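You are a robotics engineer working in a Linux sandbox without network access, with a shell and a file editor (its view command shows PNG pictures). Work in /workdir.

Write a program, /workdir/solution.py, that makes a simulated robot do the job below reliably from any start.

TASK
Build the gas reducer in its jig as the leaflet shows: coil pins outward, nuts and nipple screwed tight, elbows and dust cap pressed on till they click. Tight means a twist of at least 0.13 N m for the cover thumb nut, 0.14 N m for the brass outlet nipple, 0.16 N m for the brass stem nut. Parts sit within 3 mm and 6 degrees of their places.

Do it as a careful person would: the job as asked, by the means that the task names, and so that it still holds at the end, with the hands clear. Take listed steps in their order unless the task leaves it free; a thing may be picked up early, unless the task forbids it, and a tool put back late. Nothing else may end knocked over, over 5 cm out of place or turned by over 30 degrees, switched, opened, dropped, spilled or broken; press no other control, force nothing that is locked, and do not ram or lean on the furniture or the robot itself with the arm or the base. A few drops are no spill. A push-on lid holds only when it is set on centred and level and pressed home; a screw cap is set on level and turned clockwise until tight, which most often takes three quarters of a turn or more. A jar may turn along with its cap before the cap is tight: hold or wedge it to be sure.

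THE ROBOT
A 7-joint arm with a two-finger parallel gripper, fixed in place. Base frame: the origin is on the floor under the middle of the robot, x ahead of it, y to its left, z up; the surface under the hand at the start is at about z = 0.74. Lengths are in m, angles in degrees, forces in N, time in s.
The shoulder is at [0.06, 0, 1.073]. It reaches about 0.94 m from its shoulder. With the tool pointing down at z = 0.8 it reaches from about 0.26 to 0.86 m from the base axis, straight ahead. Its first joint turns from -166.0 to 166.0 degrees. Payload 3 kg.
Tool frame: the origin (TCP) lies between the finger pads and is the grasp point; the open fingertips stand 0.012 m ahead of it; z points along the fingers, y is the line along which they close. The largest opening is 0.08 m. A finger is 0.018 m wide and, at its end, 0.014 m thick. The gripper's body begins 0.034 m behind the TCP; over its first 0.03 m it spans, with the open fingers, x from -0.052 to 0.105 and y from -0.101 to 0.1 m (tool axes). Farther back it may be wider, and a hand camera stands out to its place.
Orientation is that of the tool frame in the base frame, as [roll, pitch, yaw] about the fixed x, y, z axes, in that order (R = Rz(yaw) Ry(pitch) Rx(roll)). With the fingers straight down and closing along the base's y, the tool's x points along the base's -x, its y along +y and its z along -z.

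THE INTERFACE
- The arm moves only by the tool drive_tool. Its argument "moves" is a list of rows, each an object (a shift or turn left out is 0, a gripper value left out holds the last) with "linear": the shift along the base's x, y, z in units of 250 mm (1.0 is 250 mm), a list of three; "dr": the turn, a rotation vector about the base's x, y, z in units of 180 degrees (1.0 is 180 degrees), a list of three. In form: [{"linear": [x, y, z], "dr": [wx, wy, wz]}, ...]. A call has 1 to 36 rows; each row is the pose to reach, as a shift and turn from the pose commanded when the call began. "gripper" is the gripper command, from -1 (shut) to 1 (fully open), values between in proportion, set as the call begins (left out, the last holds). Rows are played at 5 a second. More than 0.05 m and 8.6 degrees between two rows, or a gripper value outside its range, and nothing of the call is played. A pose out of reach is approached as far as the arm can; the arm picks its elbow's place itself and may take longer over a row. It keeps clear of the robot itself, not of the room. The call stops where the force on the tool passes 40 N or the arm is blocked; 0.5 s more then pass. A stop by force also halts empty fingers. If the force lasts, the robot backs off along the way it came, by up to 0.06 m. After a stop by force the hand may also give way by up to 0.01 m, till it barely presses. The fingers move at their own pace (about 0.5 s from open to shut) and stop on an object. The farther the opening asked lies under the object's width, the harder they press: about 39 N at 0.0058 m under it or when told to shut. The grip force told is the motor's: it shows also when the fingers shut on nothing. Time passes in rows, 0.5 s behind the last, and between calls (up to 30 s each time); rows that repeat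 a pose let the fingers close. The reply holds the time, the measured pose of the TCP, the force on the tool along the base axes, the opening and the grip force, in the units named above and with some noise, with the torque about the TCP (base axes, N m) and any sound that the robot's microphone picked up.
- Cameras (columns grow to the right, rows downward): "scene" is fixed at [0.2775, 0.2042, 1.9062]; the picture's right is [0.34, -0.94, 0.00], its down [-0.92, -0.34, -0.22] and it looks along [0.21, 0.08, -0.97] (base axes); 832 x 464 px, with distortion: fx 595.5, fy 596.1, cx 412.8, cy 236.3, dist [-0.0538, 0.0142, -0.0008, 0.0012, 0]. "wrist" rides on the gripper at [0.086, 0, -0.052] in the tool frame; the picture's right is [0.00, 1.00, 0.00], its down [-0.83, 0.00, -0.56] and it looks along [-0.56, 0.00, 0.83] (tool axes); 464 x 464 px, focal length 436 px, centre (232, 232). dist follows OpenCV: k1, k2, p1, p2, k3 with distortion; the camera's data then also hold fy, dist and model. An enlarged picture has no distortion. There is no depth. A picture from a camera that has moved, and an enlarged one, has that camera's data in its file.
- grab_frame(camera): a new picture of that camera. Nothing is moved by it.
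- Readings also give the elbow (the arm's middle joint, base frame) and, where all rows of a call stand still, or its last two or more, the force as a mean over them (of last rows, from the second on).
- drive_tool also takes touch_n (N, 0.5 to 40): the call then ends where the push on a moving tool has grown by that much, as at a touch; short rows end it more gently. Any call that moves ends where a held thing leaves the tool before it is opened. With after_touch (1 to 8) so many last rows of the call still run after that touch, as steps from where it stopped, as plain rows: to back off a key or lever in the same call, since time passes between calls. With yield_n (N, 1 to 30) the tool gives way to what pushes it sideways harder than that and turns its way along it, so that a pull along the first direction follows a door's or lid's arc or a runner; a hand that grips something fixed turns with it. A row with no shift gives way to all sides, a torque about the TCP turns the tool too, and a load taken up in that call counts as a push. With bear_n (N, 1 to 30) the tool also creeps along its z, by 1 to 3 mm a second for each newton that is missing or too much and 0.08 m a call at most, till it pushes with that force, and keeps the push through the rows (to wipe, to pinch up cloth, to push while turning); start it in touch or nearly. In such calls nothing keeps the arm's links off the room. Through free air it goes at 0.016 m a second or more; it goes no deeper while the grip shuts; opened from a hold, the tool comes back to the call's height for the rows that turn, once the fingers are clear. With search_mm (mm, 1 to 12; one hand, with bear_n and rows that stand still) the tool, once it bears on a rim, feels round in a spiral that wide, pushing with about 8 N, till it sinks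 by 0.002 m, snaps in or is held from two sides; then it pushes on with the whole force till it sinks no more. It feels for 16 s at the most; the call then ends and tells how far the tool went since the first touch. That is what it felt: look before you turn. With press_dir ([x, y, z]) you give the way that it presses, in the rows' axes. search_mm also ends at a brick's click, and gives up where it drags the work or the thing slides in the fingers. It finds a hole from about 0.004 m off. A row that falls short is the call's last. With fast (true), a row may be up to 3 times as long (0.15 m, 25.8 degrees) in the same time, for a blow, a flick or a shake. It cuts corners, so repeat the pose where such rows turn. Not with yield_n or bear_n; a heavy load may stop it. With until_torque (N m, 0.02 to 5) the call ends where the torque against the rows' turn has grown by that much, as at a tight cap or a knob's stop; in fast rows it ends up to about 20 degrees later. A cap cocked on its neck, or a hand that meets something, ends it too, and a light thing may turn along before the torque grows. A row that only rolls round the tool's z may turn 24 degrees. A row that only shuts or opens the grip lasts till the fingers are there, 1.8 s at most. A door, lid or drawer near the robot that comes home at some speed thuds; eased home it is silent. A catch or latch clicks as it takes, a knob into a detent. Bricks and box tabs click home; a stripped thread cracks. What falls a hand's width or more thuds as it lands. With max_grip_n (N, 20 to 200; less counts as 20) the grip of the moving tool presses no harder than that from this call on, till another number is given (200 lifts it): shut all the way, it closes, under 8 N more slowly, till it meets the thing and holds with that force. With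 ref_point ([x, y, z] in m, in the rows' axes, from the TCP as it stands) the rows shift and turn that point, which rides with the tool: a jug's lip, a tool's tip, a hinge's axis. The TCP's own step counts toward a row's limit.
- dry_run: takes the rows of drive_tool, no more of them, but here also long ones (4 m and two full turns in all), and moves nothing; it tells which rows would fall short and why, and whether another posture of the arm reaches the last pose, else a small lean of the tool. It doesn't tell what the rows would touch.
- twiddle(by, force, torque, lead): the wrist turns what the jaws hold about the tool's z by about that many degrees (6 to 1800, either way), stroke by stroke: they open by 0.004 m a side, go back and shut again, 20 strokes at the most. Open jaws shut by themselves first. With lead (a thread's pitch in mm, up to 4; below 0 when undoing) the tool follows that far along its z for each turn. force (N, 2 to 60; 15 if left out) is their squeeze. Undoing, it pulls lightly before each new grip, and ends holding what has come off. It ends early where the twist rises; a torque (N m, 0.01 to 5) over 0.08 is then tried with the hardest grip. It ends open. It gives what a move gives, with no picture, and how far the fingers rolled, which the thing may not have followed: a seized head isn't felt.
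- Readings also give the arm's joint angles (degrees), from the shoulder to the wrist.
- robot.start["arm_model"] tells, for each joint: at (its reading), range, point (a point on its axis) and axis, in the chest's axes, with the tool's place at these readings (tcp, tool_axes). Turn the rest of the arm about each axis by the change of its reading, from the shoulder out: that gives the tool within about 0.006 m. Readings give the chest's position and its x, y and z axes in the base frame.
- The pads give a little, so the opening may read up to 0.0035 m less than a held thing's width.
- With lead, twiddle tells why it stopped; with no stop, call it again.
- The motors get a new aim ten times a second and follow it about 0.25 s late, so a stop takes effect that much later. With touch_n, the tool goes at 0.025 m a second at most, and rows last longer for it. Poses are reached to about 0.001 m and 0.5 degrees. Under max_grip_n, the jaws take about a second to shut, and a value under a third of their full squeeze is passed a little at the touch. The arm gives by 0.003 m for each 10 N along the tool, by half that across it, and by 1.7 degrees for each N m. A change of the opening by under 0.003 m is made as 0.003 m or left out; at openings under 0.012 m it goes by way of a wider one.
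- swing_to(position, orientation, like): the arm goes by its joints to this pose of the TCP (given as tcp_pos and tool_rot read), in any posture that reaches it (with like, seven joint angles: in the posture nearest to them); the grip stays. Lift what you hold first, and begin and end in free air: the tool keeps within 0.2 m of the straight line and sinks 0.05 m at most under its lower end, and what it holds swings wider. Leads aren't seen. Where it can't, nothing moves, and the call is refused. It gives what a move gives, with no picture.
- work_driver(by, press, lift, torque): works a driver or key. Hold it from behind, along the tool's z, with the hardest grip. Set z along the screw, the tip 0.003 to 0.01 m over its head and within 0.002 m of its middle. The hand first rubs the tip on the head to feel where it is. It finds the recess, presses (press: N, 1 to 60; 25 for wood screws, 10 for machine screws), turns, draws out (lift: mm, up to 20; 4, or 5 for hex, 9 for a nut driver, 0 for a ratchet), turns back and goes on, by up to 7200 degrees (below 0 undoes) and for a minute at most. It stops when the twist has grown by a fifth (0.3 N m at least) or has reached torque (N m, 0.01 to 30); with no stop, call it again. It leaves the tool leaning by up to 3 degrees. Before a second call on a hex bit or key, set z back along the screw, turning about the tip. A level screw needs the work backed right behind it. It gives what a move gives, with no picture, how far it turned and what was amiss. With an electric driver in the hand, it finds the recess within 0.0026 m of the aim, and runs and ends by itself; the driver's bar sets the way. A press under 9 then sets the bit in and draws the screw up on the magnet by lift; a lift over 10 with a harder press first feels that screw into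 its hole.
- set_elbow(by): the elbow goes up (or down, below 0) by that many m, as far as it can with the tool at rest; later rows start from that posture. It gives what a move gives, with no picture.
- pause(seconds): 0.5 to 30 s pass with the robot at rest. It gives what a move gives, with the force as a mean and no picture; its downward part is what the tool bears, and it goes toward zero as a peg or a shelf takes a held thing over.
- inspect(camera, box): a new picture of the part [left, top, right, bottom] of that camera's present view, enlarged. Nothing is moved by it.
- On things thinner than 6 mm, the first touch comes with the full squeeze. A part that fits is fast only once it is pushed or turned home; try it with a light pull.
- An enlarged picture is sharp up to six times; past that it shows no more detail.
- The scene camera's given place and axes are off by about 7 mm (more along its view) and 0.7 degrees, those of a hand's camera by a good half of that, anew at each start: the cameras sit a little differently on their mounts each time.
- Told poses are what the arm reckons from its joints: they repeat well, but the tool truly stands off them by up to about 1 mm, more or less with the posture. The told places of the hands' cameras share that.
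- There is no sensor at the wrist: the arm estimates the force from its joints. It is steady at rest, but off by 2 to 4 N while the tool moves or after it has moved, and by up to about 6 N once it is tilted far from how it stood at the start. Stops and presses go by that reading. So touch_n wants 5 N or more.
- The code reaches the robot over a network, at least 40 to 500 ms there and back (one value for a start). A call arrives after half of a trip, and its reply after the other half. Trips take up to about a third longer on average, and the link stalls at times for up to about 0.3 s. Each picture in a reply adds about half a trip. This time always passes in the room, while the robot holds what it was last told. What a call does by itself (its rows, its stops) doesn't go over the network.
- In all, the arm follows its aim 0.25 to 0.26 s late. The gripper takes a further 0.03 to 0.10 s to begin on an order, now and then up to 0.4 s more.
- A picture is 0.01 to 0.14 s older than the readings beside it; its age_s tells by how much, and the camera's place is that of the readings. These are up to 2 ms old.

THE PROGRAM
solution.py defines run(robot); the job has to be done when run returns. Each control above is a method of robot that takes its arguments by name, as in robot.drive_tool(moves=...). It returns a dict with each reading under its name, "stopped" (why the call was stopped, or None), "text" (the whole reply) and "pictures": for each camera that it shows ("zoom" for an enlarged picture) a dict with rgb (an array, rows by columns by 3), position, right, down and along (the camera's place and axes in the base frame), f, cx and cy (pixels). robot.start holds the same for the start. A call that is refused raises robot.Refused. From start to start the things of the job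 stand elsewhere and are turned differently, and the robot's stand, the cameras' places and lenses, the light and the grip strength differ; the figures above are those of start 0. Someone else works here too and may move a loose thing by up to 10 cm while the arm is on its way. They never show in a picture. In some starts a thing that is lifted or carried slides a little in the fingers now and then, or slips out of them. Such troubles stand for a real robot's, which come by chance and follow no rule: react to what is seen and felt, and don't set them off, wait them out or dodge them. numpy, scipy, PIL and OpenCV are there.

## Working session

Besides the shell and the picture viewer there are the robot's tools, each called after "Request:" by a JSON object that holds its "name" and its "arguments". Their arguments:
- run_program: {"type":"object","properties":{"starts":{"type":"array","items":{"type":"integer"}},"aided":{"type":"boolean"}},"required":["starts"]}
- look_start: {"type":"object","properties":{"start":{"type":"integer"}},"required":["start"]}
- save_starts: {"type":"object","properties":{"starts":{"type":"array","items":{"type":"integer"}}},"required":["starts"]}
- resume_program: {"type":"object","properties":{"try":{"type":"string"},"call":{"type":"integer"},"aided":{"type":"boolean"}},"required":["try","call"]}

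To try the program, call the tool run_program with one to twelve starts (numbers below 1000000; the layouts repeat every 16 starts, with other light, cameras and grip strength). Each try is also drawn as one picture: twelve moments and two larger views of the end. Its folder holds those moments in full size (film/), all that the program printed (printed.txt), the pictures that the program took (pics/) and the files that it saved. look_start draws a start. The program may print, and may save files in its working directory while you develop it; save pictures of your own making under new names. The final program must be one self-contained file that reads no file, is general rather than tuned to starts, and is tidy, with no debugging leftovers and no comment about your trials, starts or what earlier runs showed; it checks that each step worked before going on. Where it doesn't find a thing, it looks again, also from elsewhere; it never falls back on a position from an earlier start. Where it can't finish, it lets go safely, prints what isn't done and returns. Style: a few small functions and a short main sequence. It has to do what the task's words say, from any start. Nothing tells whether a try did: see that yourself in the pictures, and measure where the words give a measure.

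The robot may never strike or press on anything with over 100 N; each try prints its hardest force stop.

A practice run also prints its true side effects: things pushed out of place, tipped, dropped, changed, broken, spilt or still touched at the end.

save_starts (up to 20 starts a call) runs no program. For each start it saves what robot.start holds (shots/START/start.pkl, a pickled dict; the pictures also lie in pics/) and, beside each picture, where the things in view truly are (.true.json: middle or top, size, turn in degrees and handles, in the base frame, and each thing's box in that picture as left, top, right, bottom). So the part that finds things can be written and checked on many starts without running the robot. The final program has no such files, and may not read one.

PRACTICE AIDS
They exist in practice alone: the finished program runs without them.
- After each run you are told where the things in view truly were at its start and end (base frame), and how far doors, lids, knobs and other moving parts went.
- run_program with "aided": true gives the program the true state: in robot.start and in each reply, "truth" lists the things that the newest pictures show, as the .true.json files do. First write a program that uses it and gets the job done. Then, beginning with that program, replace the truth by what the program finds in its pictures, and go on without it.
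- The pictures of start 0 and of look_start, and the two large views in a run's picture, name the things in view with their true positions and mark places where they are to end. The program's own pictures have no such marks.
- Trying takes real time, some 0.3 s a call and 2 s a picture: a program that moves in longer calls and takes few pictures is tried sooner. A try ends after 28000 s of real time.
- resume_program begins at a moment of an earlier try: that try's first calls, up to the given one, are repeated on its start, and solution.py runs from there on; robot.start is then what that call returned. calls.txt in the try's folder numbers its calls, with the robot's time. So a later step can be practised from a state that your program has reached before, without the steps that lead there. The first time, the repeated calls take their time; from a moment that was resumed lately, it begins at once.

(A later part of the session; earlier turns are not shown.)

```bash
cd /workdir; cat src/a_geometry.py src/b_solids.py src/c_parts.py
```

```text
"""Builds the gas reducer in its jig, step by step as its leaflet shows.

Lengths are in mm and angles in degrees; a pose is a 4x4 matrix. Every part has a small solid model that is
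fitted to the wrist camera's pictures: on the bench, in the fingers and in its final place.
"""
import functools
import heapq
import itertools
from dataclasses import dataclass, field

import cv2
import numpy as np
from scipy.spatial.transform import Rotation


class Trouble(Exception):
    """A step did not work out."""


# ---------------------------------------------------------------- poses

inv = np.linalg.inv
norm = np.linalg.norm
NOTHING = np.empty((0, 3))
UP = np.array([0.0, 0.0, 1.0])


def shift(x=0.0, y=0.0, z=0.0):
    pose = np.eye(4)
    pose[:3, 3] = x, y, z
    return pose


def turn(x=0.0, y=0.0, z=0.0):
    """The pose of a rotation vector."""
    pose = np.eye(4)
    pose[:3, :3] = cv2.Rodrigues(np.radians([x, y, z]))[0]
    return pose


def nudge(six):
    return shift(*six[:3]) @ turn(*six[3:6])


def raised(pose, by):
    return shift(z=by) @ pose


def turn_of(pose):
    return Rotation.from_matrix(pose[:3, :3]).as_rotvec(degrees=True)


def apply(pose, points):
    return np.asarray(points) @ pose[:3, :3].T + pose[:3, 3]


def unit(v):
    return v / (norm(v, axis=-1, keepdims=True) + 1e-12)


def heading(v):
    return np.degrees(np.arctan2(v[1], v[0]))


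def angle(a, b):
    return np.degrees(np.arccos(np.clip(unit(a) @ unit(b), -1, 1)))


def wrap(a, period=360):
    return (a + period / 2) % period - period / 2


def downward(yaw, pitch=0.0, roll=0.0):
    """A tool that points down; the camera looks the way of `yaw`, and a positive pitch raises it."""
    return turn(z=yaw) @ turn(y=pitch) @ turn(x=roll) @ turn(y=180)


def leaning(tool):
    """The yaw, pitch and roll of a tool pose, as `downward` takes them."""
    return Rotation.from_matrix((tool @ turn(y=180))[:3, :3]).as_euler('ZYX', degrees=True)


# ---------------------------------------------------------------- solids

def steps_between(a, b, step):
    return np.linspace(a, b, int(norm(np.subtract(b, a)) / step) + 2)


def along_line(a, b, gap=1.0):
    """Points on a straight edge, with their tangents."""
    count = int(np.clip(norm(b - a) / gap + 0.37, 1, 24))
    points = a + np.outer((np.arange(count) + 0.5) / count, b - a)
    return points, np.tile(unit(b - a), (count, 1))


def ring(radius, height, count):
    a = np.arange(count) * 2 * np.pi / count
    return np.stack([radius * np.cos(a), radius * np.sin(a), np.full(count, float(height))], 1)


class Lathe:
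    """A turned solid: its outer and inner profile as (radius, height) from the bottom up."""

    def __init__(self, outer, inner=()):
        self.outer, self.inner = np.array(outer, float), np.array(inner, float).reshape(-1, 2)
        radius = self.outer[:, 0].max()
        self.low, self.high = np.array([-radius, -radius, outer[0][1]]), np.array([radius, radius, outer[-1][1]])

    def contains(self, p, margin):
        r, h = np.hypot(p[:, 0], p[:, 1]), p[:, 2]
        within = r < np.interp(h, self.outer[:, 1], self.outer[:, 0]) + margin
        if len(self.inner):
            within &= r > np.interp(h, self.inner[:, 1], self.inner[:, 0], left=-99, right=-99) - margin
        return within

    def edges(self, eye):
        for r, h in np.vstack([self.outer, self.inner]):
            points = ring(r, h, 120 if r > 25 else 40)
            yield points, unit(np.cross([0, 0, 1], points))
        for (r0, h0), (r1, h1) in zip(self.outer, self.outer[1:]):
            if h1 - h0 > 1.5:
                cosine = (r0 + (eye[2] - h0) * (r1 - r0) / (h1 - h0)) / (norm(eye[:2]) + 1e-9)
                for side in (-1, 1) if abs(cosine) < 1 else ():
                    a = np.radians(heading(eye)) + side * np.arccos(cosine)
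                    way = np.array([np.cos(a), np.sin(a)])
                    yield along_line(np.append(r0 * way, h0), np.append(r1 * way, h1), 0.6)

    @functools.cache
    def skin(self, step):
        back = self.inner[::-1] if len(self.inner) else self.outer[[-1, 0]] * (0, 1)
        profile = np.vstack([self.outer, back, self.outer[:1]])
        return np.vstack([ring(r, h, int(6.3 * r / step) + 1)
                          for a, b in zip(profile, profile[1:]) for r, h in steps_between(a, b, step)])


class Spring(Lathe):
    """A helix of round wire with flat ends."""

    def __init__(self, radius, height, turns, wire, flat=0.5):
        super().__init__([(radius + wire, 0), (radius + wire, height)])
        a = np.radians(np.arange(0, 360 * turns, 4))
        rise = np.interp(a / (2 * np.pi), [flat, turns - flat], [wire, height - wire])
        self.path = np.stack([radius * np.cos(a), radius * np.sin(a), rise], 1)
        self.wire = wire

    def contains(self, p, margin):
        return np.zeros(len(p), bool)

    def edges(self, eye):
        path = self.path[::3]
        tangents = unit(np.gradient(path, axis=0))
        across = unit(np.cross(tangents, eye - path)) * self.wire
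        return [(path + across, tangents), (path - across, tangents)]

    def skin(self, step):
        return np.vstack([self.path + side * self.wire * way for way in np.eye(3) for side in (-1, 1)])


class Block:
    """A box, given by its spans along x, y and z; its edges may be rounded."""

    def __init__(self, spans, rounding):
        self.low, self.high = np.array(spans, float).T
        self.rounding, self.core = rounding, (self.low + rounding, self.high - rounding)
        self.corners = np.array(list(itertools.product(*zip(*self.core))))

    def contains(self, p, margin):
        return norm(p - np.clip(p, *self.core), axis=1) <= max(self.rounding + margin, 0)

    def edges(self, eye):
        for i, k in itertools.product(range(8), (1, 2, 4)):
            if not i & k:
                points, tangents = along_line(self.corners[i], self.corners[i + k])
                for side in {-self.rounding, self.rounding}:
                    yield points + side * unit(np.cross(tangents, eye - points)), tangents

    @functools.cache
    def skin(self, step):
        spans = [steps_between(a, b, step) for a, b in zip(self.low, self.high)]
        faces = [np.meshgrid(*(span[[0, -1]] if i == k else span for i, span in enumerate(spans))) for k in range(3)]
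        return np.vstack([np.reshape(face, (3, -1)).T for face in faces])


class Shape:
    """Solids at their poses. Those that are not `drawn` hide things and take up room, but give no edges."""

    def __init__(self, solids=()):
        self.solids = list(solids)

    def __add__(self, other):
        return Shape(self.solids + other.solids)

    def at(self, pose):
        return Shape((solid, pose @ own, drawn) for solid, own, drawn in self.solids)

    def around(self, point, reach):
        """Only the solids that come within reach of a point."""
        def distance(solid, own):
            p = apply(inv(own), point)
            return norm(p - np.clip(p, solid.low, solid.high))

        return Shape(entry for entry in self.solids if distance(*entry[:2]) < reach)

    def plain(self):
        return Shape((solid, own, False) for solid, own, _ in self.solids)

    def contains(self, points, margin):
        hit = np.zeros(len(points), bool)
        for solid, own, _ in self.solids:
            p = (points - own[:3, 3]) @ own[:3, :3]
            near = np.flatnonzero(((p > solid.low - margin) & (p < solid.high + margin)).all(1))
            hit[near] |= solid.contains(p[near], margin)
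        return hit

    def edges(self, eye):
        """Points and tangents of all edges and outlines, for an eye at that place."""
        points, tangents = [NOTHING], [NOTHING]
        for solid, own, drawn in self.solids:
            for p, t in solid.edges(apply(inv(own), eye)) if drawn else ():
                points.append(apply(own, p))
                tangents.append(t @ own[:3, :3].T)
        return np.vstack(points), np.vstack(tangents)

    def hides(self, points, eye):
        steps = np.geomspace(0.5, min(130, 0.8 * norm(points - eye, axis=1).min()), 40)
        rays = points[:, None] + steps[:, None] * unit(eye - points)[:, None]
        return self.contains(rays.reshape(-1, 3), -0.12).reshape(len(points), -1).any(1)

    def skin(self, step):
        """Points all over the surface, that far apart."""
        return np.vstack([NOTHING] + [apply(own, solid.skin(step)) for solid, own, _ in self.solids])


def one(solid):
    return Shape([(solid, np.eye(4), True)])


def lathe(outer, inner=(), x=0, y=0):
    return one(Lathe(outer, inner)).at(shift(x, y))


def block(*spans, rounding=0):
    return one(Block(spans, rounding))


def join(shapes):
    return sum(shapes, Shape())


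# ---------------------------------------------------------------- the parts, the jig and the hand

def barrel(radius, low, high, chamfer=0.0, foot=0.0):
    """The profile of a cylinder with chamfers at its top and its foot; a bore's chamfer is negative."""
    profile = [(radius - foot, low), (radius, low + foot), (radius, high - abs(chamfer)), (radius - chamfer, high)]
    return list(dict.fromkeys(profile))


def lugs(thickness):
    return join(lathe(barrel(9, 0, thickness), barrel(3.4, 0, thickness), x, y) for x, y in STUDS)


def pinch(width, x=0.0, y=0.0, z=0.0, line=(0, 1, 0)):
    """A way to hold a part: its width there, the point between the pads, and the line along which they close."""
    return width, np.array([x, y, z]), unit(np.array(line, float))


@dataclass(eq=False)
class Part:
    """A kind of part. Its frame stands on the middle of its foot, as it sits in the finished reducer.

    It serves the same after a turn by `period` about its z. `lying` are the other ways in which it comes to rest,
    and `holes` the places in the rack that hold it upright.
    """
    name: str
    shape: Shape
    colour: tuple
    pinches: list
    period: int = 1
    lying: list = field(default_factory=list)
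    holes: list = field(default_factory=list)

    def __post_init__(self):
        self.points = self.shape.skin(1.2)
        low, high = self.points.min(0), self.points.max(0)
        self.middle, self.height = (low + high) / 2, high[2]
        self.radius = norm(self.points - self.middle, axis=1).max()
        coiled = isinstance(self.shape.solids[0][0], Spring)
        self.spins = range(20, 360, 20) if coiled else {60: (15, 30, 45), 360: (180,)}.get(self.period, ())
        turned = [way @ shift(*-self.middle) for way in [np.eye(4)] + self.lying]
        self.rests = [raised(way, -apply(way, self.points)[:, 2].min()) for way in turned]

    def variants(self, pose):
        return [pose @ turn(z=a) for a in range(0, 360, max(self.period, 15))]

    def lookalikes(self, pose):
        """Turns about its own z that a coarse look does not tell from this pose."""
        return [pose @ turn(z=a) for a in self.spins]

    def like(self, pose, other):
        """The variant of a pose that is turned most like the other one."""
        return pose @ turn(z=self.period * round(heading((inv(pose) @ other)[:3, 0]) / self.period))


# Tints of the parts against that of the bench top.
BRASS, GREY, BLUE, CREAM = (0.4, -0.38), (0.25, 0.11), (-0.23, 0.38), (0.27, -0.03)
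ORANGE, RED, COPPER = (0.87, -0.35), (1.0, 0.12), (0.7, -0.25)
STUDS = [(-53.03, 53.03), (53.03, -53.03), (53.03, 53.03), (-53.03, -53.03)]
ON_SIDE, ON_HEAD, ENDWISE = turn(y=90), turn(y=180), (0, 0, 1)
DIAGONALS = [(1, 1, 0), (1, 1.7, 0), (1.7, 1, 0)]
BARB = lathe(barrel(7.3, 8, 36.2, 1), barrel(6, 15, 36.2)) + join(lathe(barrel(8.2, h, h + 0.05)) for h in (21, 27, 33))
HEXAGON = join(block((-9.5, 9.5), (-5.48, 5.48), (12.6, 20.5)).at(turn(z=a)) for a in (0, 60, 120))

NARROW_SPRING = Part('narrow spring', one(Spring(5.95, 17.8, 5, 0.8, 0.57)), GREY, [pinch(13.5, z=13)], lying=[ON_SIDE])
WIDE_SPRING = Part('wide spring', one(Spring(8.55, 20, 4, 0.85, 0.55)), GREY, [pinch(18.8, z=14)], lying=[ON_SIDE])
SEAT = Part('valve seat', lathe(barrel(5, 0, 8.2, 0, 0.8) + barrel(8, 8.2, 17.3, 0.8, 0.8), barrel(2.35, 17.2, 17.3)),
            BRASS, [pinch(16, z=13.5)], lying=[turn(y=69), ON_SIDE, ON_HEAD])
LEVER = Part('lever', block((-39.8, 39.8), (-5.6, 5.6), (0, 8)) + lathe(barrel(2.55, 8, 12, 0.5))
             + lathe(barrel(1.35, -13.2, 13.2)).at(shift(-10, 0, 4) @ turn(x=90)), BRASS, [pinch(11.2, 12, 0, 4.5)], 360)
GASKET = Part('gasket', lathe(barrel(68, 0, 1.5), barrel(56.85, 0, 1.5)) + lugs(1.5), CREAM, [pinch(11.2, 0, 62.4, 5)], 90)
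GASKET.rests.append(shift(z=12))
DIAPHRAGM = Part('diaphragm', lathe(barrel(68, 0, 1.5) + barrel(35.8, 1.5, 2.7) + barrel(6.5, 2.7, 15.3, 1)) + lugs(1.5),
                 ORANGE, [pinch(13, z=10, line=line) for line in DIAGONALS], 90)
COVER = Part('cover', lathe(barrel(68, 0, 4) + [(60, 4)]) + lathe([(60, 4), (42, 12), (16, 15.6)]).plain()
             + lathe(barrel(16, 15.6, 27.8, 1.2) + barrel(11.1, 27.8, 28.2)) + lugs(4),
             GREY, [pinch(32, z=27, line=line) for line in DIAGONALS], 90)
THUMB_NUT = Part('thumb nut', lathe(barrel(7.2, 0, 5) + barrel(10, 5, 16, 0.6, 0.6), barrel(3.3, 0, 16)),
                 GREY, [pinch(20, z=19), pinch(20, z=11)], lying=[ON_SIDE, ON_HEAD])
STRAINER = Part('strainer', lathe(barrel(6, 0, 30, 1.1, 1.1)), BRASS, [pinch(12, z=25), pinch(30, z=15, line=ENDWISE)],
                lying=[ON_SIDE], holes=[shift(80, -28, 12)])
COPPER_WASHER = Part('copper washer', lathe(barrel(12.5, 0, 1.8, 0.4, 0.4), barrel(8.54, 0, 1.8)), COPPER, [pinch(25, z=0.9)])
STEEL_WASHER = Part('steel washer', lathe(barrel(12, 0, 1.8, 0.4, 0.4), barrel(6.33, 0, 1.8)), GREY, [pinch(24, z=0.9)])
CAP = Part('dust cap', lathe(barrel(14.5, 0, 21, 0.7), barrel(11.2, 0, 21)) + lathe(barrel(14.5, 21, 23.5, 0.7, 0.7)),
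           RED, [pinch(29, z=16)], lying=[ON_SIDE, ON_HEAD])
NIPPLE = Part('nipple', HEXAGON + lathe(barrel(7.75, 0, 12.6, 0, 0.7) + barrel(7.9, 20.5, 54) + [(8.6, 56.4), (7.5, 62)], barrel(6.6, 0, 62)),
              BRASS, [pinch(15.8, z=42), pinch(62, z=31, line=ENDWISE)], 60, [turn(y=92.3)], [shift(-70, 28, 8)])
ELBOW = Part('elbow', lathe(barrel(6.9, 0, 5, 0, 1.2) + barrel(6.9, 6.9, 14) + barrel(10.85, 14, 42, 2, 2)) + BARB.at(shift(z=31) @ ON_SIDE),
             GREY, [pinch(21.7, z=34), pinch(47, 12.7, 0, 31, (1, 0, 0)), pinch(42, z=21, line=ENDWISE)], 360,
             [turn(y=5.8) @ turn(x=90), turn(y=5.8) @ turn(x=-90)], [shift(55, 28, 8), shift(-5, 28, 8)])
COIL = Part('coil', block((-20, 20), (-18, 18), (0, 38.9), rounding=3.8) + lathe(barrel(11.5, 38.9, 39), barrel(6.1, 38.9, 39))
            + join(block((-31, -20), span, (28, 28.8)) for span in ((-11, -5), (5, 11))), BLUE,
            [pinch(36, z=30), pinch(40, z=34, line=(1, 0, 0))], 360)
STEM_NUT = Part('stem nut', lathe(barrel(8.2, 0, 5) + barrel(12, 5, 16, 0.6, 0.6), barrel(4.3, 0, 16)),
                BRASS, [pinch(24, z=11)], lying=[ON_SIDE, ON_HEAD])
PARTS = [NARROW_SPRING, WIDE_SPRING, SEAT, LEVER, GASKET, DIAPHRAGM, COVER, THUMB_NUT, STRAINER, COPPER_WASHER,
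         STEEL_WASHER, CAP, NIPPLE, ELBOW, COIL, STEM_NUT]

CASTING = join([
    lathe(barrel(68, 6, 56, 0.6), barrel(57.9, 24, 56)), lathe(barrel(58, 6, 24)).plain(),
    lathe(barrel(4.4, 24, 34, 1.2), x=30), lathe(barrel(10, 24, 33, 0.6), barrel(5.2, 24, 33, -0.8), x=-32),
    lathe(barrel(17, 6, 42.1, 0.6) + barrel(10.93, 42.1, 54, 0.55), barrel(6.3, 42, 54, -1), x=94),
    lathe(barrel(16.6, 31, 47.5, 0.3), barrel(8.3, 31, 46, -0.8) + barrel(13, 46, 47.5), y=-98),
    lathe(barrel(5.8, 46, 83.2, 1.9) + barrel(4, 83.2, 94.8, 1), x=-102),
    *(lathe(barrel(13.95, 31, 46, 0.57), barrel(7.3, 31, 46, -1), x, -98) for x in (-46, 46)),
    *(lathe(barrel(8.85, 10, 56, 0.5) + barrel(3, 56, 70.4, 1), (), x, y) for x, y in STUDS),
    *(block(x, y, z) for y in ((-11.8, -6.8), (6.8, 11.8)) for x, z in
      [((-15.9, -4.1), (24, 43.9)), ((-15.9, -13.3), (43.9, 52.85)), ((-6.7, -4.1), (43.9, 52.85))]),
    (block((-61, 61), (-113, -63), (6, 31)) + block((-124, -60), (-22, 22), (6, 46)) + block((60, 80), (-12, 12), (6, 31))).plain()])
BOLT = lathe(barrel(6.4, 6, 6.75)) + lathe(barrel(4.8, 6, 11)).plain()
NEST = block((-75, 75), (-112, -88), (6, 17)) + block((-30, 30), (-127, -116), (6, 17)) + block((-116, -91), (-35, 35), (6, 17))
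JIG = join([block((-124.7, 124.7), (-131, 89.7), (0, 5.35)), CASTING, NEST.plain(),
            *(BOLT.at(shift(x, y)) for x in (-110, 110) for y in (-117, 75))])

PEGS = {COPPER_WASHER: shift(-80, -28, 29), STEEL_WASHER: shift(-27, -28, 29)}
RACK = join([block((-110, 110), (-55, 55), (0, 20)),
             lathe(barrel(10, 20, 29) + barrel(8, 29, 33.3, 0.7), (), -80, -28),
             lathe(barrel(8, 20, 29) + barrel(5.8, 29, 33.3, 0.7), (), -27, -28),
             *(lathe(barrel(r, 19.9, 20), (), x, y) for r, x, y in
               [(5.35, 27, -28), (6.35, 80, -28), (8.35, -70, 28), (7.35, -5, 28), (7.35, 55, 28)])])
RACK_FLATS = [shift(x, y, 20) for x, y in ((-38, 36), (25, 36), (54, -36), (92, 20))]
GASKET_REST = join(block((-72, 72), span, (0, 12)) for span in ((-35, -25), (25, 35))) + block((-8, 8), (-25, 25), (0, 5))
LEAFLET = block((-213, 213), (0, 310), (-1, 0)).at(turn(x=60))

PALM = join([block((-18, 18), (-101, 101), (-70, -34)), block((-27, 27), (-101, 101), (-110, -70)),
             block((-52, 80), (-14, 14), (-85, -62)), block((-52, -18), (-14, 14), (-62, -46)),
             block((-11, 11), (-15, 15), (-12, 12)).at(shift(92, 0, -66) @ turn(y=-34)), lathe(barrel(50, -270, -110))])
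FINGER = block((-9, 9), (0, 14), (-10, 12.7)) + block((-11, 11), (0, 24), (-35, -10))


def fingers(gap):
    return FINGER.at(shift(y=gap / 2)) + FINGER.at(turn(z=180) @ shift(y=gap / 2))


@functools.cache
def hand_points(gap):
    return np.vstack([PALM.skin(6), fingers(gap).skin(3)])
```

```bash
cd /workdir; cat src/d_fitting.py src/e_arm.py src/f_bench.py
```

```text
# ---------------------------------------------------------------- fitting shapes to pictures

def grown(mask, by):
    """A mask grown by so many pixels, or shrunk if the number is negative."""
    disc = cv2.getStructuringElement(cv2.MORPH_ELLIPSE, (2 * int(abs(by)) + 1,) * 2)
    return (cv2.dilate if by > 0 else cv2.erode)(mask.astype(np.uint8), disc) > 0


class View:
    """A picture with its camera. `told` is the camera's pose as reported, `pose` the corrected one."""

    def __init__(self, picture, correction=np.eye(4)):
        self.picture, self.correction, self.rgb, self.f = picture, correction, picture['rgb'], picture['f']
        self.centre = np.array([picture['cx'], picture['cy']]) - 0.5
        self.size = np.array(self.rgb.shape[1::-1])
        axes = np.stack([picture['right'], picture['down'], picture['along']], 1)
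        self.told = shift(*1000 * np.array(picture['position']))
        self.told[:3, :3] = Rotation.from_matrix(axes).as_matrix()
        self.pose = self.told @ correction
        smooth = cv2.GaussianBlur(np.log(self.rgb.astype(np.float32) + 12), (0, 0), 1.1)
        self.slopes = [cv2.Sobel(smooth, -1, 1 - k, k, scale=1 / 8) for k in (0, 1)]
        self.noise = max(0.004, 3 * float(np.median(norm(self.slopes[0], axis=2))))

    def scale(self, point):
        """Pixels to a millimetre at that point."""
        return self.f / apply(inv(self.pose), point)[2]

    def coarser(self, size):
        lens = {key: self.picture[key] * size / self.size[0] for key in ('f', 'cx', 'cy')}
        rgb = cv2.resize(self.rgb, (size, size), interpolation=cv2.INTER_AREA)
        return View({**self.picture, **lens, 'rgb': rgb}, self.correction)

    def grid(self):
        return np.stack(np.meshgrid(*map(np.arange, self.size)), -1)

    def tint(self):
        """Red and blue against green at each pixel; shadows do not show in it."""
        log = np.log(cv2.GaussianBlur(self.rgb.astype(np.float32), (0, 0), 0.7) + 6)
        return log[..., ::2] - log[..., 1:2]

    def edginess(self):
        """For eight directions, how surely an edge runs across that direction at each pixel."""
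        contrast = np.array([self.contrast(self.grid, way[:2]) for way in ring(1, 0, 16)[:8]], np.float32)
        return contrast ** 2 / (contrast ** 2 + 6)

    def pixels(self, points):
        """Projects points that are given in the camera's axes."""
        return self.centre + self.f * points[..., :2] / np.maximum(points[..., 2:], 1)

    def project(self, points):
        return self.pixels(apply(inv(self.pose), points))

    def shows(self, pixels, border=3):
        return ((pixels > border) & (pixels < self.size - 1 - border)).all(-1)

    def cover(self, points, grow=0):
        """The mask of the pixels on which these surface points fall, grown by so many pixels."""
        mask, pixels = np.zeros(self.rgb.shape[:2], np.uint8), self.project(points)
        columns, rows = np.round(pixels[self.shows(pixels, -0.5)]).astype(int).T
        mask[rows, columns] = 1
        return grown(grown(mask, grow + 1), -1)

    def on_plane(self, pixels, point, normal):
        """The points that these pixels look at on the plane through a point."""
        flat = (np.asarray(pixels, float) - self.centre) / self.f
        rays = flat @ self.pose[:3, :2].T + self.pose[:3, 2]
        return self.pose[:3, 3] + rays * ((point - self.pose[:3, 3]) @ normal / (rays @ normal))[..., None]

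    def on_level(self, pixels, z):
        return self.on_plane(pixels, z * UP, UP)

    def facing(self, point):
        """A frame at a point, with its z along the line of sight and its x along the picture's rows."""
        frame, sight = shift(*point), unit(point - self.pose[:3, 3])
        across = unit(np.cross(self.pose[:3, 1], sight))
        frame[:3, :3] = np.stack([across, np.cross(sight, across), sight], 1)
        return frame

    def contrast(self, pixels, normals):
        """How steeply the colour changes at these pixels along these normals, in units of the grain."""
        grid = pixels.astype(np.float32)
        dx, dy = (cv2.remap(s, grid[..., 0], grid[..., 1], cv2.INTER_LINEAR) for s in self.slopes)
        across = norm(dx * normals[..., :1] + dy * normals[..., 1:], axis=-1)
        aside = norm(dx * normals[..., 1:] - dy * normals[..., :1], axis=-1)
        return np.maximum(across - aside, 0) / self.noise

    def outline(self, points, tangents):
        """Pixels and unit normals of edge points that are given in the camera's axes."""
        pixels = self.pixels(points)
        way = unit(self.pixels(points + 0.1 * tangents) - pixels)
        return pixels, way[..., ::-1] * (1, -1)

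    def visible(self, shape, seen):
        """The edge points and tangents of a shape that show when it has the pose `seen` in the camera's axes."""
        eye = inv(seen)[:3, 3]
        points, tangents = shape.edges(eye)
        keep = self.shows(self.pixels(apply(seen, points)))
        if keep.any():
            keep[keep] = ~shape.hides(points[keep], eye)
        return points[keep], tangents[keep]


def edge_marks(view, shape, seen, reach):
    """For each visible edge point: its pixel, its normal, and the picture's edges within reach along that."""
    points, tangents = view.visible(shape, seen)
    if len(points) < 8:
        return None
    pixels, normals = view.outline(apply(seen, points), tangents @ seen[:3, :3].T)
    scale = view.f / apply(seen, points)[:, 2].mean()
    span = int(np.ceil(max(3.0, reach * scale)))
    steps = np.arange(-span, span + 1)
    line = pixels[:, None] + steps[:, None] * normals[:, None]
    profile = sum(view.contrast(line + side * normals[:, None, ::-1] * (1, -1), normals[:, None])
                  for side in (-1.5, 0, 1.5)) / 3
    before, here, after = profile[:, :-2], profile[:, 1:-1], profile[:, 2:]
    peak = (here > before) & (here >= after) & (here > 0.7)
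    offsets = steps[1:-1] + peak * 0.5 * (after - before) / np.maximum(2 * here - before - after, 1e-6)
    return points, pixels, normals, offsets, peak * here ** 2 / (here ** 2 + 4), scale


def fit(sights, spread, widths=(1.0, 0.6, 0.35, 0.2, 0.12)):
    """Finds the numbers x that lay shapes on their pictures; returns them and the share of edges that match.

    A sight is (view, shape, seen), with seen(x) the shape's pose in the camera's axes. `spread` is how far each
    number is expected to lie from zero, and `widths` how far the edges may be off in each round.
    """
    x, prior = np.zeros(len(spread)), np.diag(1 / np.square(spread))
    for width in widths:
        terms = []
        for view, shape, seen in sights:
            marks = edge_marks(view, shape, seen(x), 2.5 * width)
            if marks:
                points, pixels, normals, offsets, weights, scale = marks
                moved = [view.pixels(apply(seen(x + d), points)) - pixels for d in 0.01 * np.eye(len(x))]
                slope = np.einsum('kni,ni->nk', moved, normals) / 0.01
                terms.append((slope, offsets, weights, max(0.7, width * scale)))
        if not terms:
            return x, 0.0
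        step = np.zeros(len(x))
        for _ in range(8):
            matrix, vector, matched = prior.copy(), -prior @ x, []
            for slope, offsets, weights, blur in terms:
                pull = weights * np.exp(-0.5 * ((offsets - (slope @ step)[:, None]) / blur) ** 2)
                matched.append(pull.max(1))
                pull /= (pull.sum(1, keepdims=True) + 0.15) * (2 * blur) ** 2
                matrix += slope.T @ (slope * pull.sum(1, keepdims=True))
                vector += slope.T @ (pull * offsets).sum(1)
            step = np.linalg.solve(matrix, vector)
        x = x + step
    return x, float(np.concatenate(matched).mean())


def slide(maps, layers, pixels, reach):
    """The mean of the maps under these pixels, for every shift of them within reach."""
    padded = np.pad(maps, ((0, 0), (reach, reach), (reach, reach)))
    windows = np.lib.stride_tricks.sliding_window_view(padded, (2 * reach + 1,) * 2, (1, 2))
    columns, rows = np.round(pixels).astype(int).T
    return windows[layers, rows, columns].mean(0)


def scan(view, shape, poses, middle, reach, others=Shape(), normal=UP):
    """Slides a shape in a plane from each of these poses over the picture; returns where they match, the best first."""
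    found = []
    for pose in poses:
        seen, centre = inv(view.pose) @ pose, apply(pose, middle)
        points, tangents = view.visible(shape + others.plain().at(inv(pose)), seen)
        if len(points) > 20:
            pixels, normals = view.outline(apply(seen, points), tangents @ seen[:3, :3].T)
            span = int(reach * view.scale(centre)) + 1
            score = slide(view.edginess, np.round(heading(normals.T) / 22.5).astype(int) % 8, pixels, span)
            step = np.array(np.unravel_index(score.argmax(), score.shape))[::-1] - span
            found.append((score.max(), shift(*view.on_plane(view.project(centre) + step, centre, normal) - centre) @ pose))
    return [pose for _, pose in sorted(found, key=lambda pair: -pair[0])]


def measure(view, shape, pose, frame, spread, others=Shape()):
    """Fits a shape near its pose; `spread` holds for shifts along and turns about the axes of the frame."""
    scene, camera = shape + others.plain().at(inv(pose)), inv(view.pose)
    widths = [w for w in (2.5, 1.6, 1.0, 0.6, 0.35, 0.2, 0.12) if w <= max(spread[:3])]
    x, match = fit([(view, scene, lambda x: camera @ frame @ nudge(x) @ inv(frame) @ pose)], spread, widths)
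    return frame @ nudge(x) @ inv(frame) @ pose, match


# ---------------------------------------------------------------- the arm

SHOULDER = np.array([60.0, 0.0, 1073.0])
TWIST = -45
STEP = 8.4


def azimuth(pose):
    return heading(pose[:3, 3] - SHOULDER)


def twist(tool):
    """About where the wrist's last joint stands for this tool pose."""
    return azimuth(tool) - leaning(tool)[0]


def polar(radius, bearing, z=0.0):
    """A point given by its distance and direction from the arm's first axis."""
    return apply(shift(*SHOULDER[:2]) @ turn(z=bearing), (radius, 0, z))


def strain(tool):
    """How awkward a tool pose is for the arm with its elbow up: under 1 is easy, 10 or more out of the question."""
    tip, point = tool[:3, 3], tool[:3, 2]
    ahead = out = unit((tip - SHOULDER) * (1, 1, 0))
    for _ in range(4):
        wrist = tip - 207 * point - 88 * out - SHOULDER
        reach, ahead = norm(wrist), unit(wrist * (1, 1, 0))
        bend = np.arccos(np.clip((reach ** 2 + 392.8 ** 2 - 326.6 ** 2) / (2 * 392.8 * reach), -1, 1))
        slope = np.arcsin(wrist[2] / reach) - bend - np.radians(12.1)
        forearm = ahead * np.cos(slope) + (0, 0, np.sin(slope))
        level = unit(np.cross(point, (-ahead[1], ahead[0], 0)))
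        out = unit(forearm - (forearm @ point) * point)
        out *= np.sign(out @ level + 0.2)
    roll, flex = angle(out, level), angle(forearm, point) * np.sign(out @ forearm)
    spin = np.degrees(np.arctan2(out @ tool[:3, 1], -out @ tool[:3, 0]))
    shares = [(reach - 660) / 45, (300 - reach) / 90, -flex / 30, (flex - 100) / 50, (roll - 20) / 85,
              (35 - flex) * roll / 1200, (abs(wrap(spin - TWIST)) - 75) / 78]
    return 10 * sum(max(share, 0) ** 4 for share in shares)


class Arm:
    """The robot in this program's units. `pose` is the tool's measured pose and `aim` the commanded one."""

    def __init__(self, robot):
        self.robot, self.correction, self.clicks = robot, np.eye(4), 0
        self.read(robot.start)
        self.mount = inv(self.pose) @ self.view().told

    def read(self, reply):
        self.pose = shift(*1000 * np.array(reply['tcp_pos']))
        self.pose[:3, :3] = Rotation.from_euler('xyz', reply['tool_rot'], degrees=True).as_matrix()
        self.aim, self.gap, self.joints = self.pose, 1000 * reply['finger_gap'], reply['joint angles']
        self.holding = reply['gripper_force'] > 10 and self.gap > 3
        self.clicks += 'snap' in reply['text']
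        if 'left the tool' in (reply.get('stopped') or ''):
            raise Trouble('the part slipped out of the fingers')
        return reply

    def rows(self, poses):
        return [{'linear': ((pose - self.aim)[:3, 3] / 250).tolist(), 'dr': (turn_of(pose @ inv(self.aim)) / 180).tolist()}
                for pose in poses]

    def drive(self, poses, gap=None, **options):
        """Plays poses as rows, in as many calls as it takes; returns the last reply."""
        if gap is not None:
            options['gripper'] = float(np.clip(gap / 40 - 1, -1, 1))
        for start in range(0, len(poses), 20):
            some = poses[start:start + 20]
            reply = self.read(self.robot.drive_tool(moves=self.rows(some), **options))
            if reply['stopped']:
                break
            off = self.pose @ inv(some[-1])
            if norm((self.pose - some[-1])[:3, 3]) < 3 and 'bear_n' not in options:
                self.aim = shift(*0.25 * (self.pose - some[-1])[:3, 3]) @ some[-1]
                self.aim[:3, :3] = turn(*0.25 * turn_of(off))[:3, :3] @ some[-1][:3, :3]
        return reply

    def path(self, stops, stride=45):
        """Poses a row apart from the aim through these stops, around the robot; the wrist turns as its joint allows."""
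        def numbers(pose):
            return np.array([norm((pose[:3, 3] - SHOULDER)[:2]), azimuth(pose), pose[2, 3], *leaning(pose)])

        poses, a = [], numbers(self.aim)
        wrist = self.joints[6] + wrap(twist(self.aim) - self.joints[6])
        for stop in stops:
            step = numbers(stop) - a
            step[3] = wrap(step[3])
            if abs(step[3]) > 10 and abs(over := wrist + step[1] - step[3] - TWIST) > 180:
                step[3] += 360 * np.sign(over)
            length = norm([step[0], np.radians(step[1]) * (a[0] + max(step[0], 0)), step[2]])
            count = int(max(length / stride, np.abs(step[3:]).sum() / STEP)) + 1
            poses += [shift(*polar(*p[:3])) @ downward(*p[3:]) for p in np.linspace(a, a + step, count + 1)[1:]]
            wrist, a = wrist + step[1] - step[3], a + step
        return poses

    def go(self, *stops, stride=45, rest=2, **options):
        poses = self.path(stops, stride)
        reply = self.drive(poses + poses[-1:] * rest, **options)
        if reply['stopped']:
            raise Trouble(f'the arm was stopped: {reply["stopped"]}')

    def feel(self, goal, force=8, stride=5):
        """Goes to the goal or till something is touched; returns how far it stayed short."""
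        self.drive(self.path([goal], stride), touch_n=force)
        return norm((self.pose - goal)[:3, 3])

    def grip(self, gap):
        if self.drive([self.aim] * 2, gap)['stopped']:
            self.drive([self.aim] * 2, gap)

    def reaches(self, stops):
        poses = self.path(stops)
        poses = poses[::-1][::len(poses) // 30 + 1][::-1]
        return 'every row is in reach' in self.robot.dry_run(moves=self.rows(poses))['text']

    def relax(self):
        """Brings the elbow back up when it has drifted to the side."""
        if max(abs(self.joints[2]), abs(self.joints[4])) > 30:
            self.read(self.robot.set_elbow(by=0.2))

    def camera(self):
        return self.pose @ self.mount @ self.correction

    def view(self, centre=None, radius=0.0):
        """A picture from the wrist camera, enlarged around a point if one is given."""
        if centre is None:
            return View(self.robot.grab_frame(camera='wrist')['pictures']['wrist'], self.correction)
        x, y, depth = apply(inv(self.camera()), centre)
        half = np.clip(436 * radius / depth, 40, 232)
        u, v = np.clip(232 + 436 * np.array([x, y]) / depth, half, 464 - half)
        reply = self.robot.inspect(camera='wrist', box=[float(n) for n in (u - half, v - half, u + half, v + half)])
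        return View(reply['pictures']['zoom'], self.correction)


# ---------------------------------------------------------------- what is where, and how the hand gets there

PITCHES = (0, 12, -12, 24, -24, 30, 36, -36, 44, 50)


@dataclass(eq=False)
class Thing:
    """One part at its pose."""
    part: Part
    pose: np.ndarray
    match: float = 1.0
    fitted: bool = False
    held: np.ndarray = None

    def shape(self):
        return self.part.shape.at(self.pose)

    def points(self):
        return apply(self.pose, self.part.points)

    def middle(self):
        return apply(self.pose, self.part.middle)


class Relief:
    """The height of whatever stands on each square millimetre of the bench."""

    def __init__(self, level, heights):
        self.level, self.heights = level, heights

    @staticmethod
    def cells(points):
        return tuple(np.clip(np.round(points[:, :2]).astype(int) + 1200, 0, 2399).T)

    def plus(self, points):
        heights = self.heights.copy()
        for offset in ring(1.2, 0, 6):
            np.maximum.at(heights, self.cells(points + offset), points[:, 2].astype(np.float32))
        return Relief(self.level, heights)

    def clearance(self, pose, points):
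        points = apply(pose, points)
        return float((points[:, 2] - self.heights[self.cells(points)]).min())


@dataclass(order=True)
class Carry:
    """A way to move a thing: the tool's pose for taking it, its pose and width in the fingers, and where it goes."""
    effort: float
    tool: np.ndarray = field(compare=False)
    held: np.ndarray = field(compare=False)
    width: float = field(compare=False)
    target: np.ndarray = field(compare=False)
    unchecked: np.ndarray = field(compare=False, default=None)

    def end(self):
        return self.target @ inv(self.held)


def opening(width):
    return int(min(width + 7, 80))


def grasps(thing):
    """The ways to pinch a thing: (effort, tool, the variant of its pose, width, point between the pads)."""
    part = thing.part
    for pose, (rank, (width, point, line)), side in itertools.product(part.variants(thing.pose), enumerate(part.pinches), (1, -1)):
        line, point = side * pose[:3, :3] @ line, apply(pose, point)
        if abs(line[2]) < 0.14:
            level = shift(*point) @ downward(heading(line) - 90, 0, np.degrees(np.arcsin(line[2])))
            for pitch in PITCHES:
                yield 2 * rank + abs(pitch) / 10 + 10 * abs(line[2]), level @ turn(y=pitch) @ shift(z=-3), pose, width, point


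def lifted(tool, width, relief, margin=1):
    """The tool's pose, raised as far as it takes for the open hand to be clear of everything."""
    return raised(tool, max(0, margin - relief.clearance(tool, hand_points(opening(width)))))


def on_pads(point):
    return abs(point[0]) < 8 and point[2] < 11.5


def carries(thing, targets, relief, lean):
    """The ways to bring a thing to one of the targets with the tool leaning at most so much there, the best first."""
    queue, here, targets = [], relief.plus(thing.points()), np.reshape(targets, (-1, 4, 4))
    margin = 1 if thing.part.height > 3 else -1
    for effort, tool, pose, width, point in grasps(thing):
        ends = targets @ inv(pose) @ tool
        leans = np.degrees(np.arccos(np.clip(-ends[:, 2, 2], -1, 1)))
        if (leans < lean).any() and (more := strain(tool)) < 10 and on_pads(point := apply(inv(tool := lifted(tool, width, here, margin)), point)):
            efforts = effort + more + leans / 10 + abs(wrap(heading(ends[:, :3, 1].T) - heading(tool[:3, 1]))) / 200
            queue += [Carry(efforts[i], tool, inv(tool) @ pose, width, targets[i], point) for i in np.flatnonzero(leans < lean)]
    heapq.heapify(queue)
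    while queue:
        way = heapq.heappop(queue)
        if way.unchecked is None:
            yield way
        elif (more := strain(way.end())) < 10:
            slip = inv(way.end()) @ lifted(way.end(), way.width, relief)
            tool, point = way.tool @ slip, apply(inv(slip), way.unchecked)
            if on_pads(point) and here.clearance(tool, hand_points(opening(way.width))) > margin - 0.5:
                effort = way.effort + more + norm(point - (0, 0, 3)) / 4
                heapq.heappush(queue, Carry(effort, tool, inv(slip) @ way.held, way.width, way.target))


def route(arm, goal, relief, load=NOTHING):
    """Stops that lead to the goal: straight up, across, and straight down. A wrist that has to spin does so upright."""
    def upright(pose):
        out = (pose[:3, 3] - SHOULDER) * (1, 1, 0)
        return shift(*pose[:3, 3] - unit(out) * max(0, norm(out) - 750)) @ downward(leaning(pose)[0])

    spins = abs(wrap(twist(goal) - twist(arm.aim))) > 30
    stops = [arm.aim, upright(arm.aim), upright(goal), goal] if spins else [arm.aim, goal]
    points = np.vstack([hand_points(80)[::3], load])
    top = max(pose[2, 3] - min(relief.clearance(pose, points) - 25, apply(pose, points)[:, 2].min() - relief.level - 45)
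              for pose in arm.path(stops, 15))
    return [raised(stop, max(0, top - stop[2, 3])) for stop in stops] + [goal]
```

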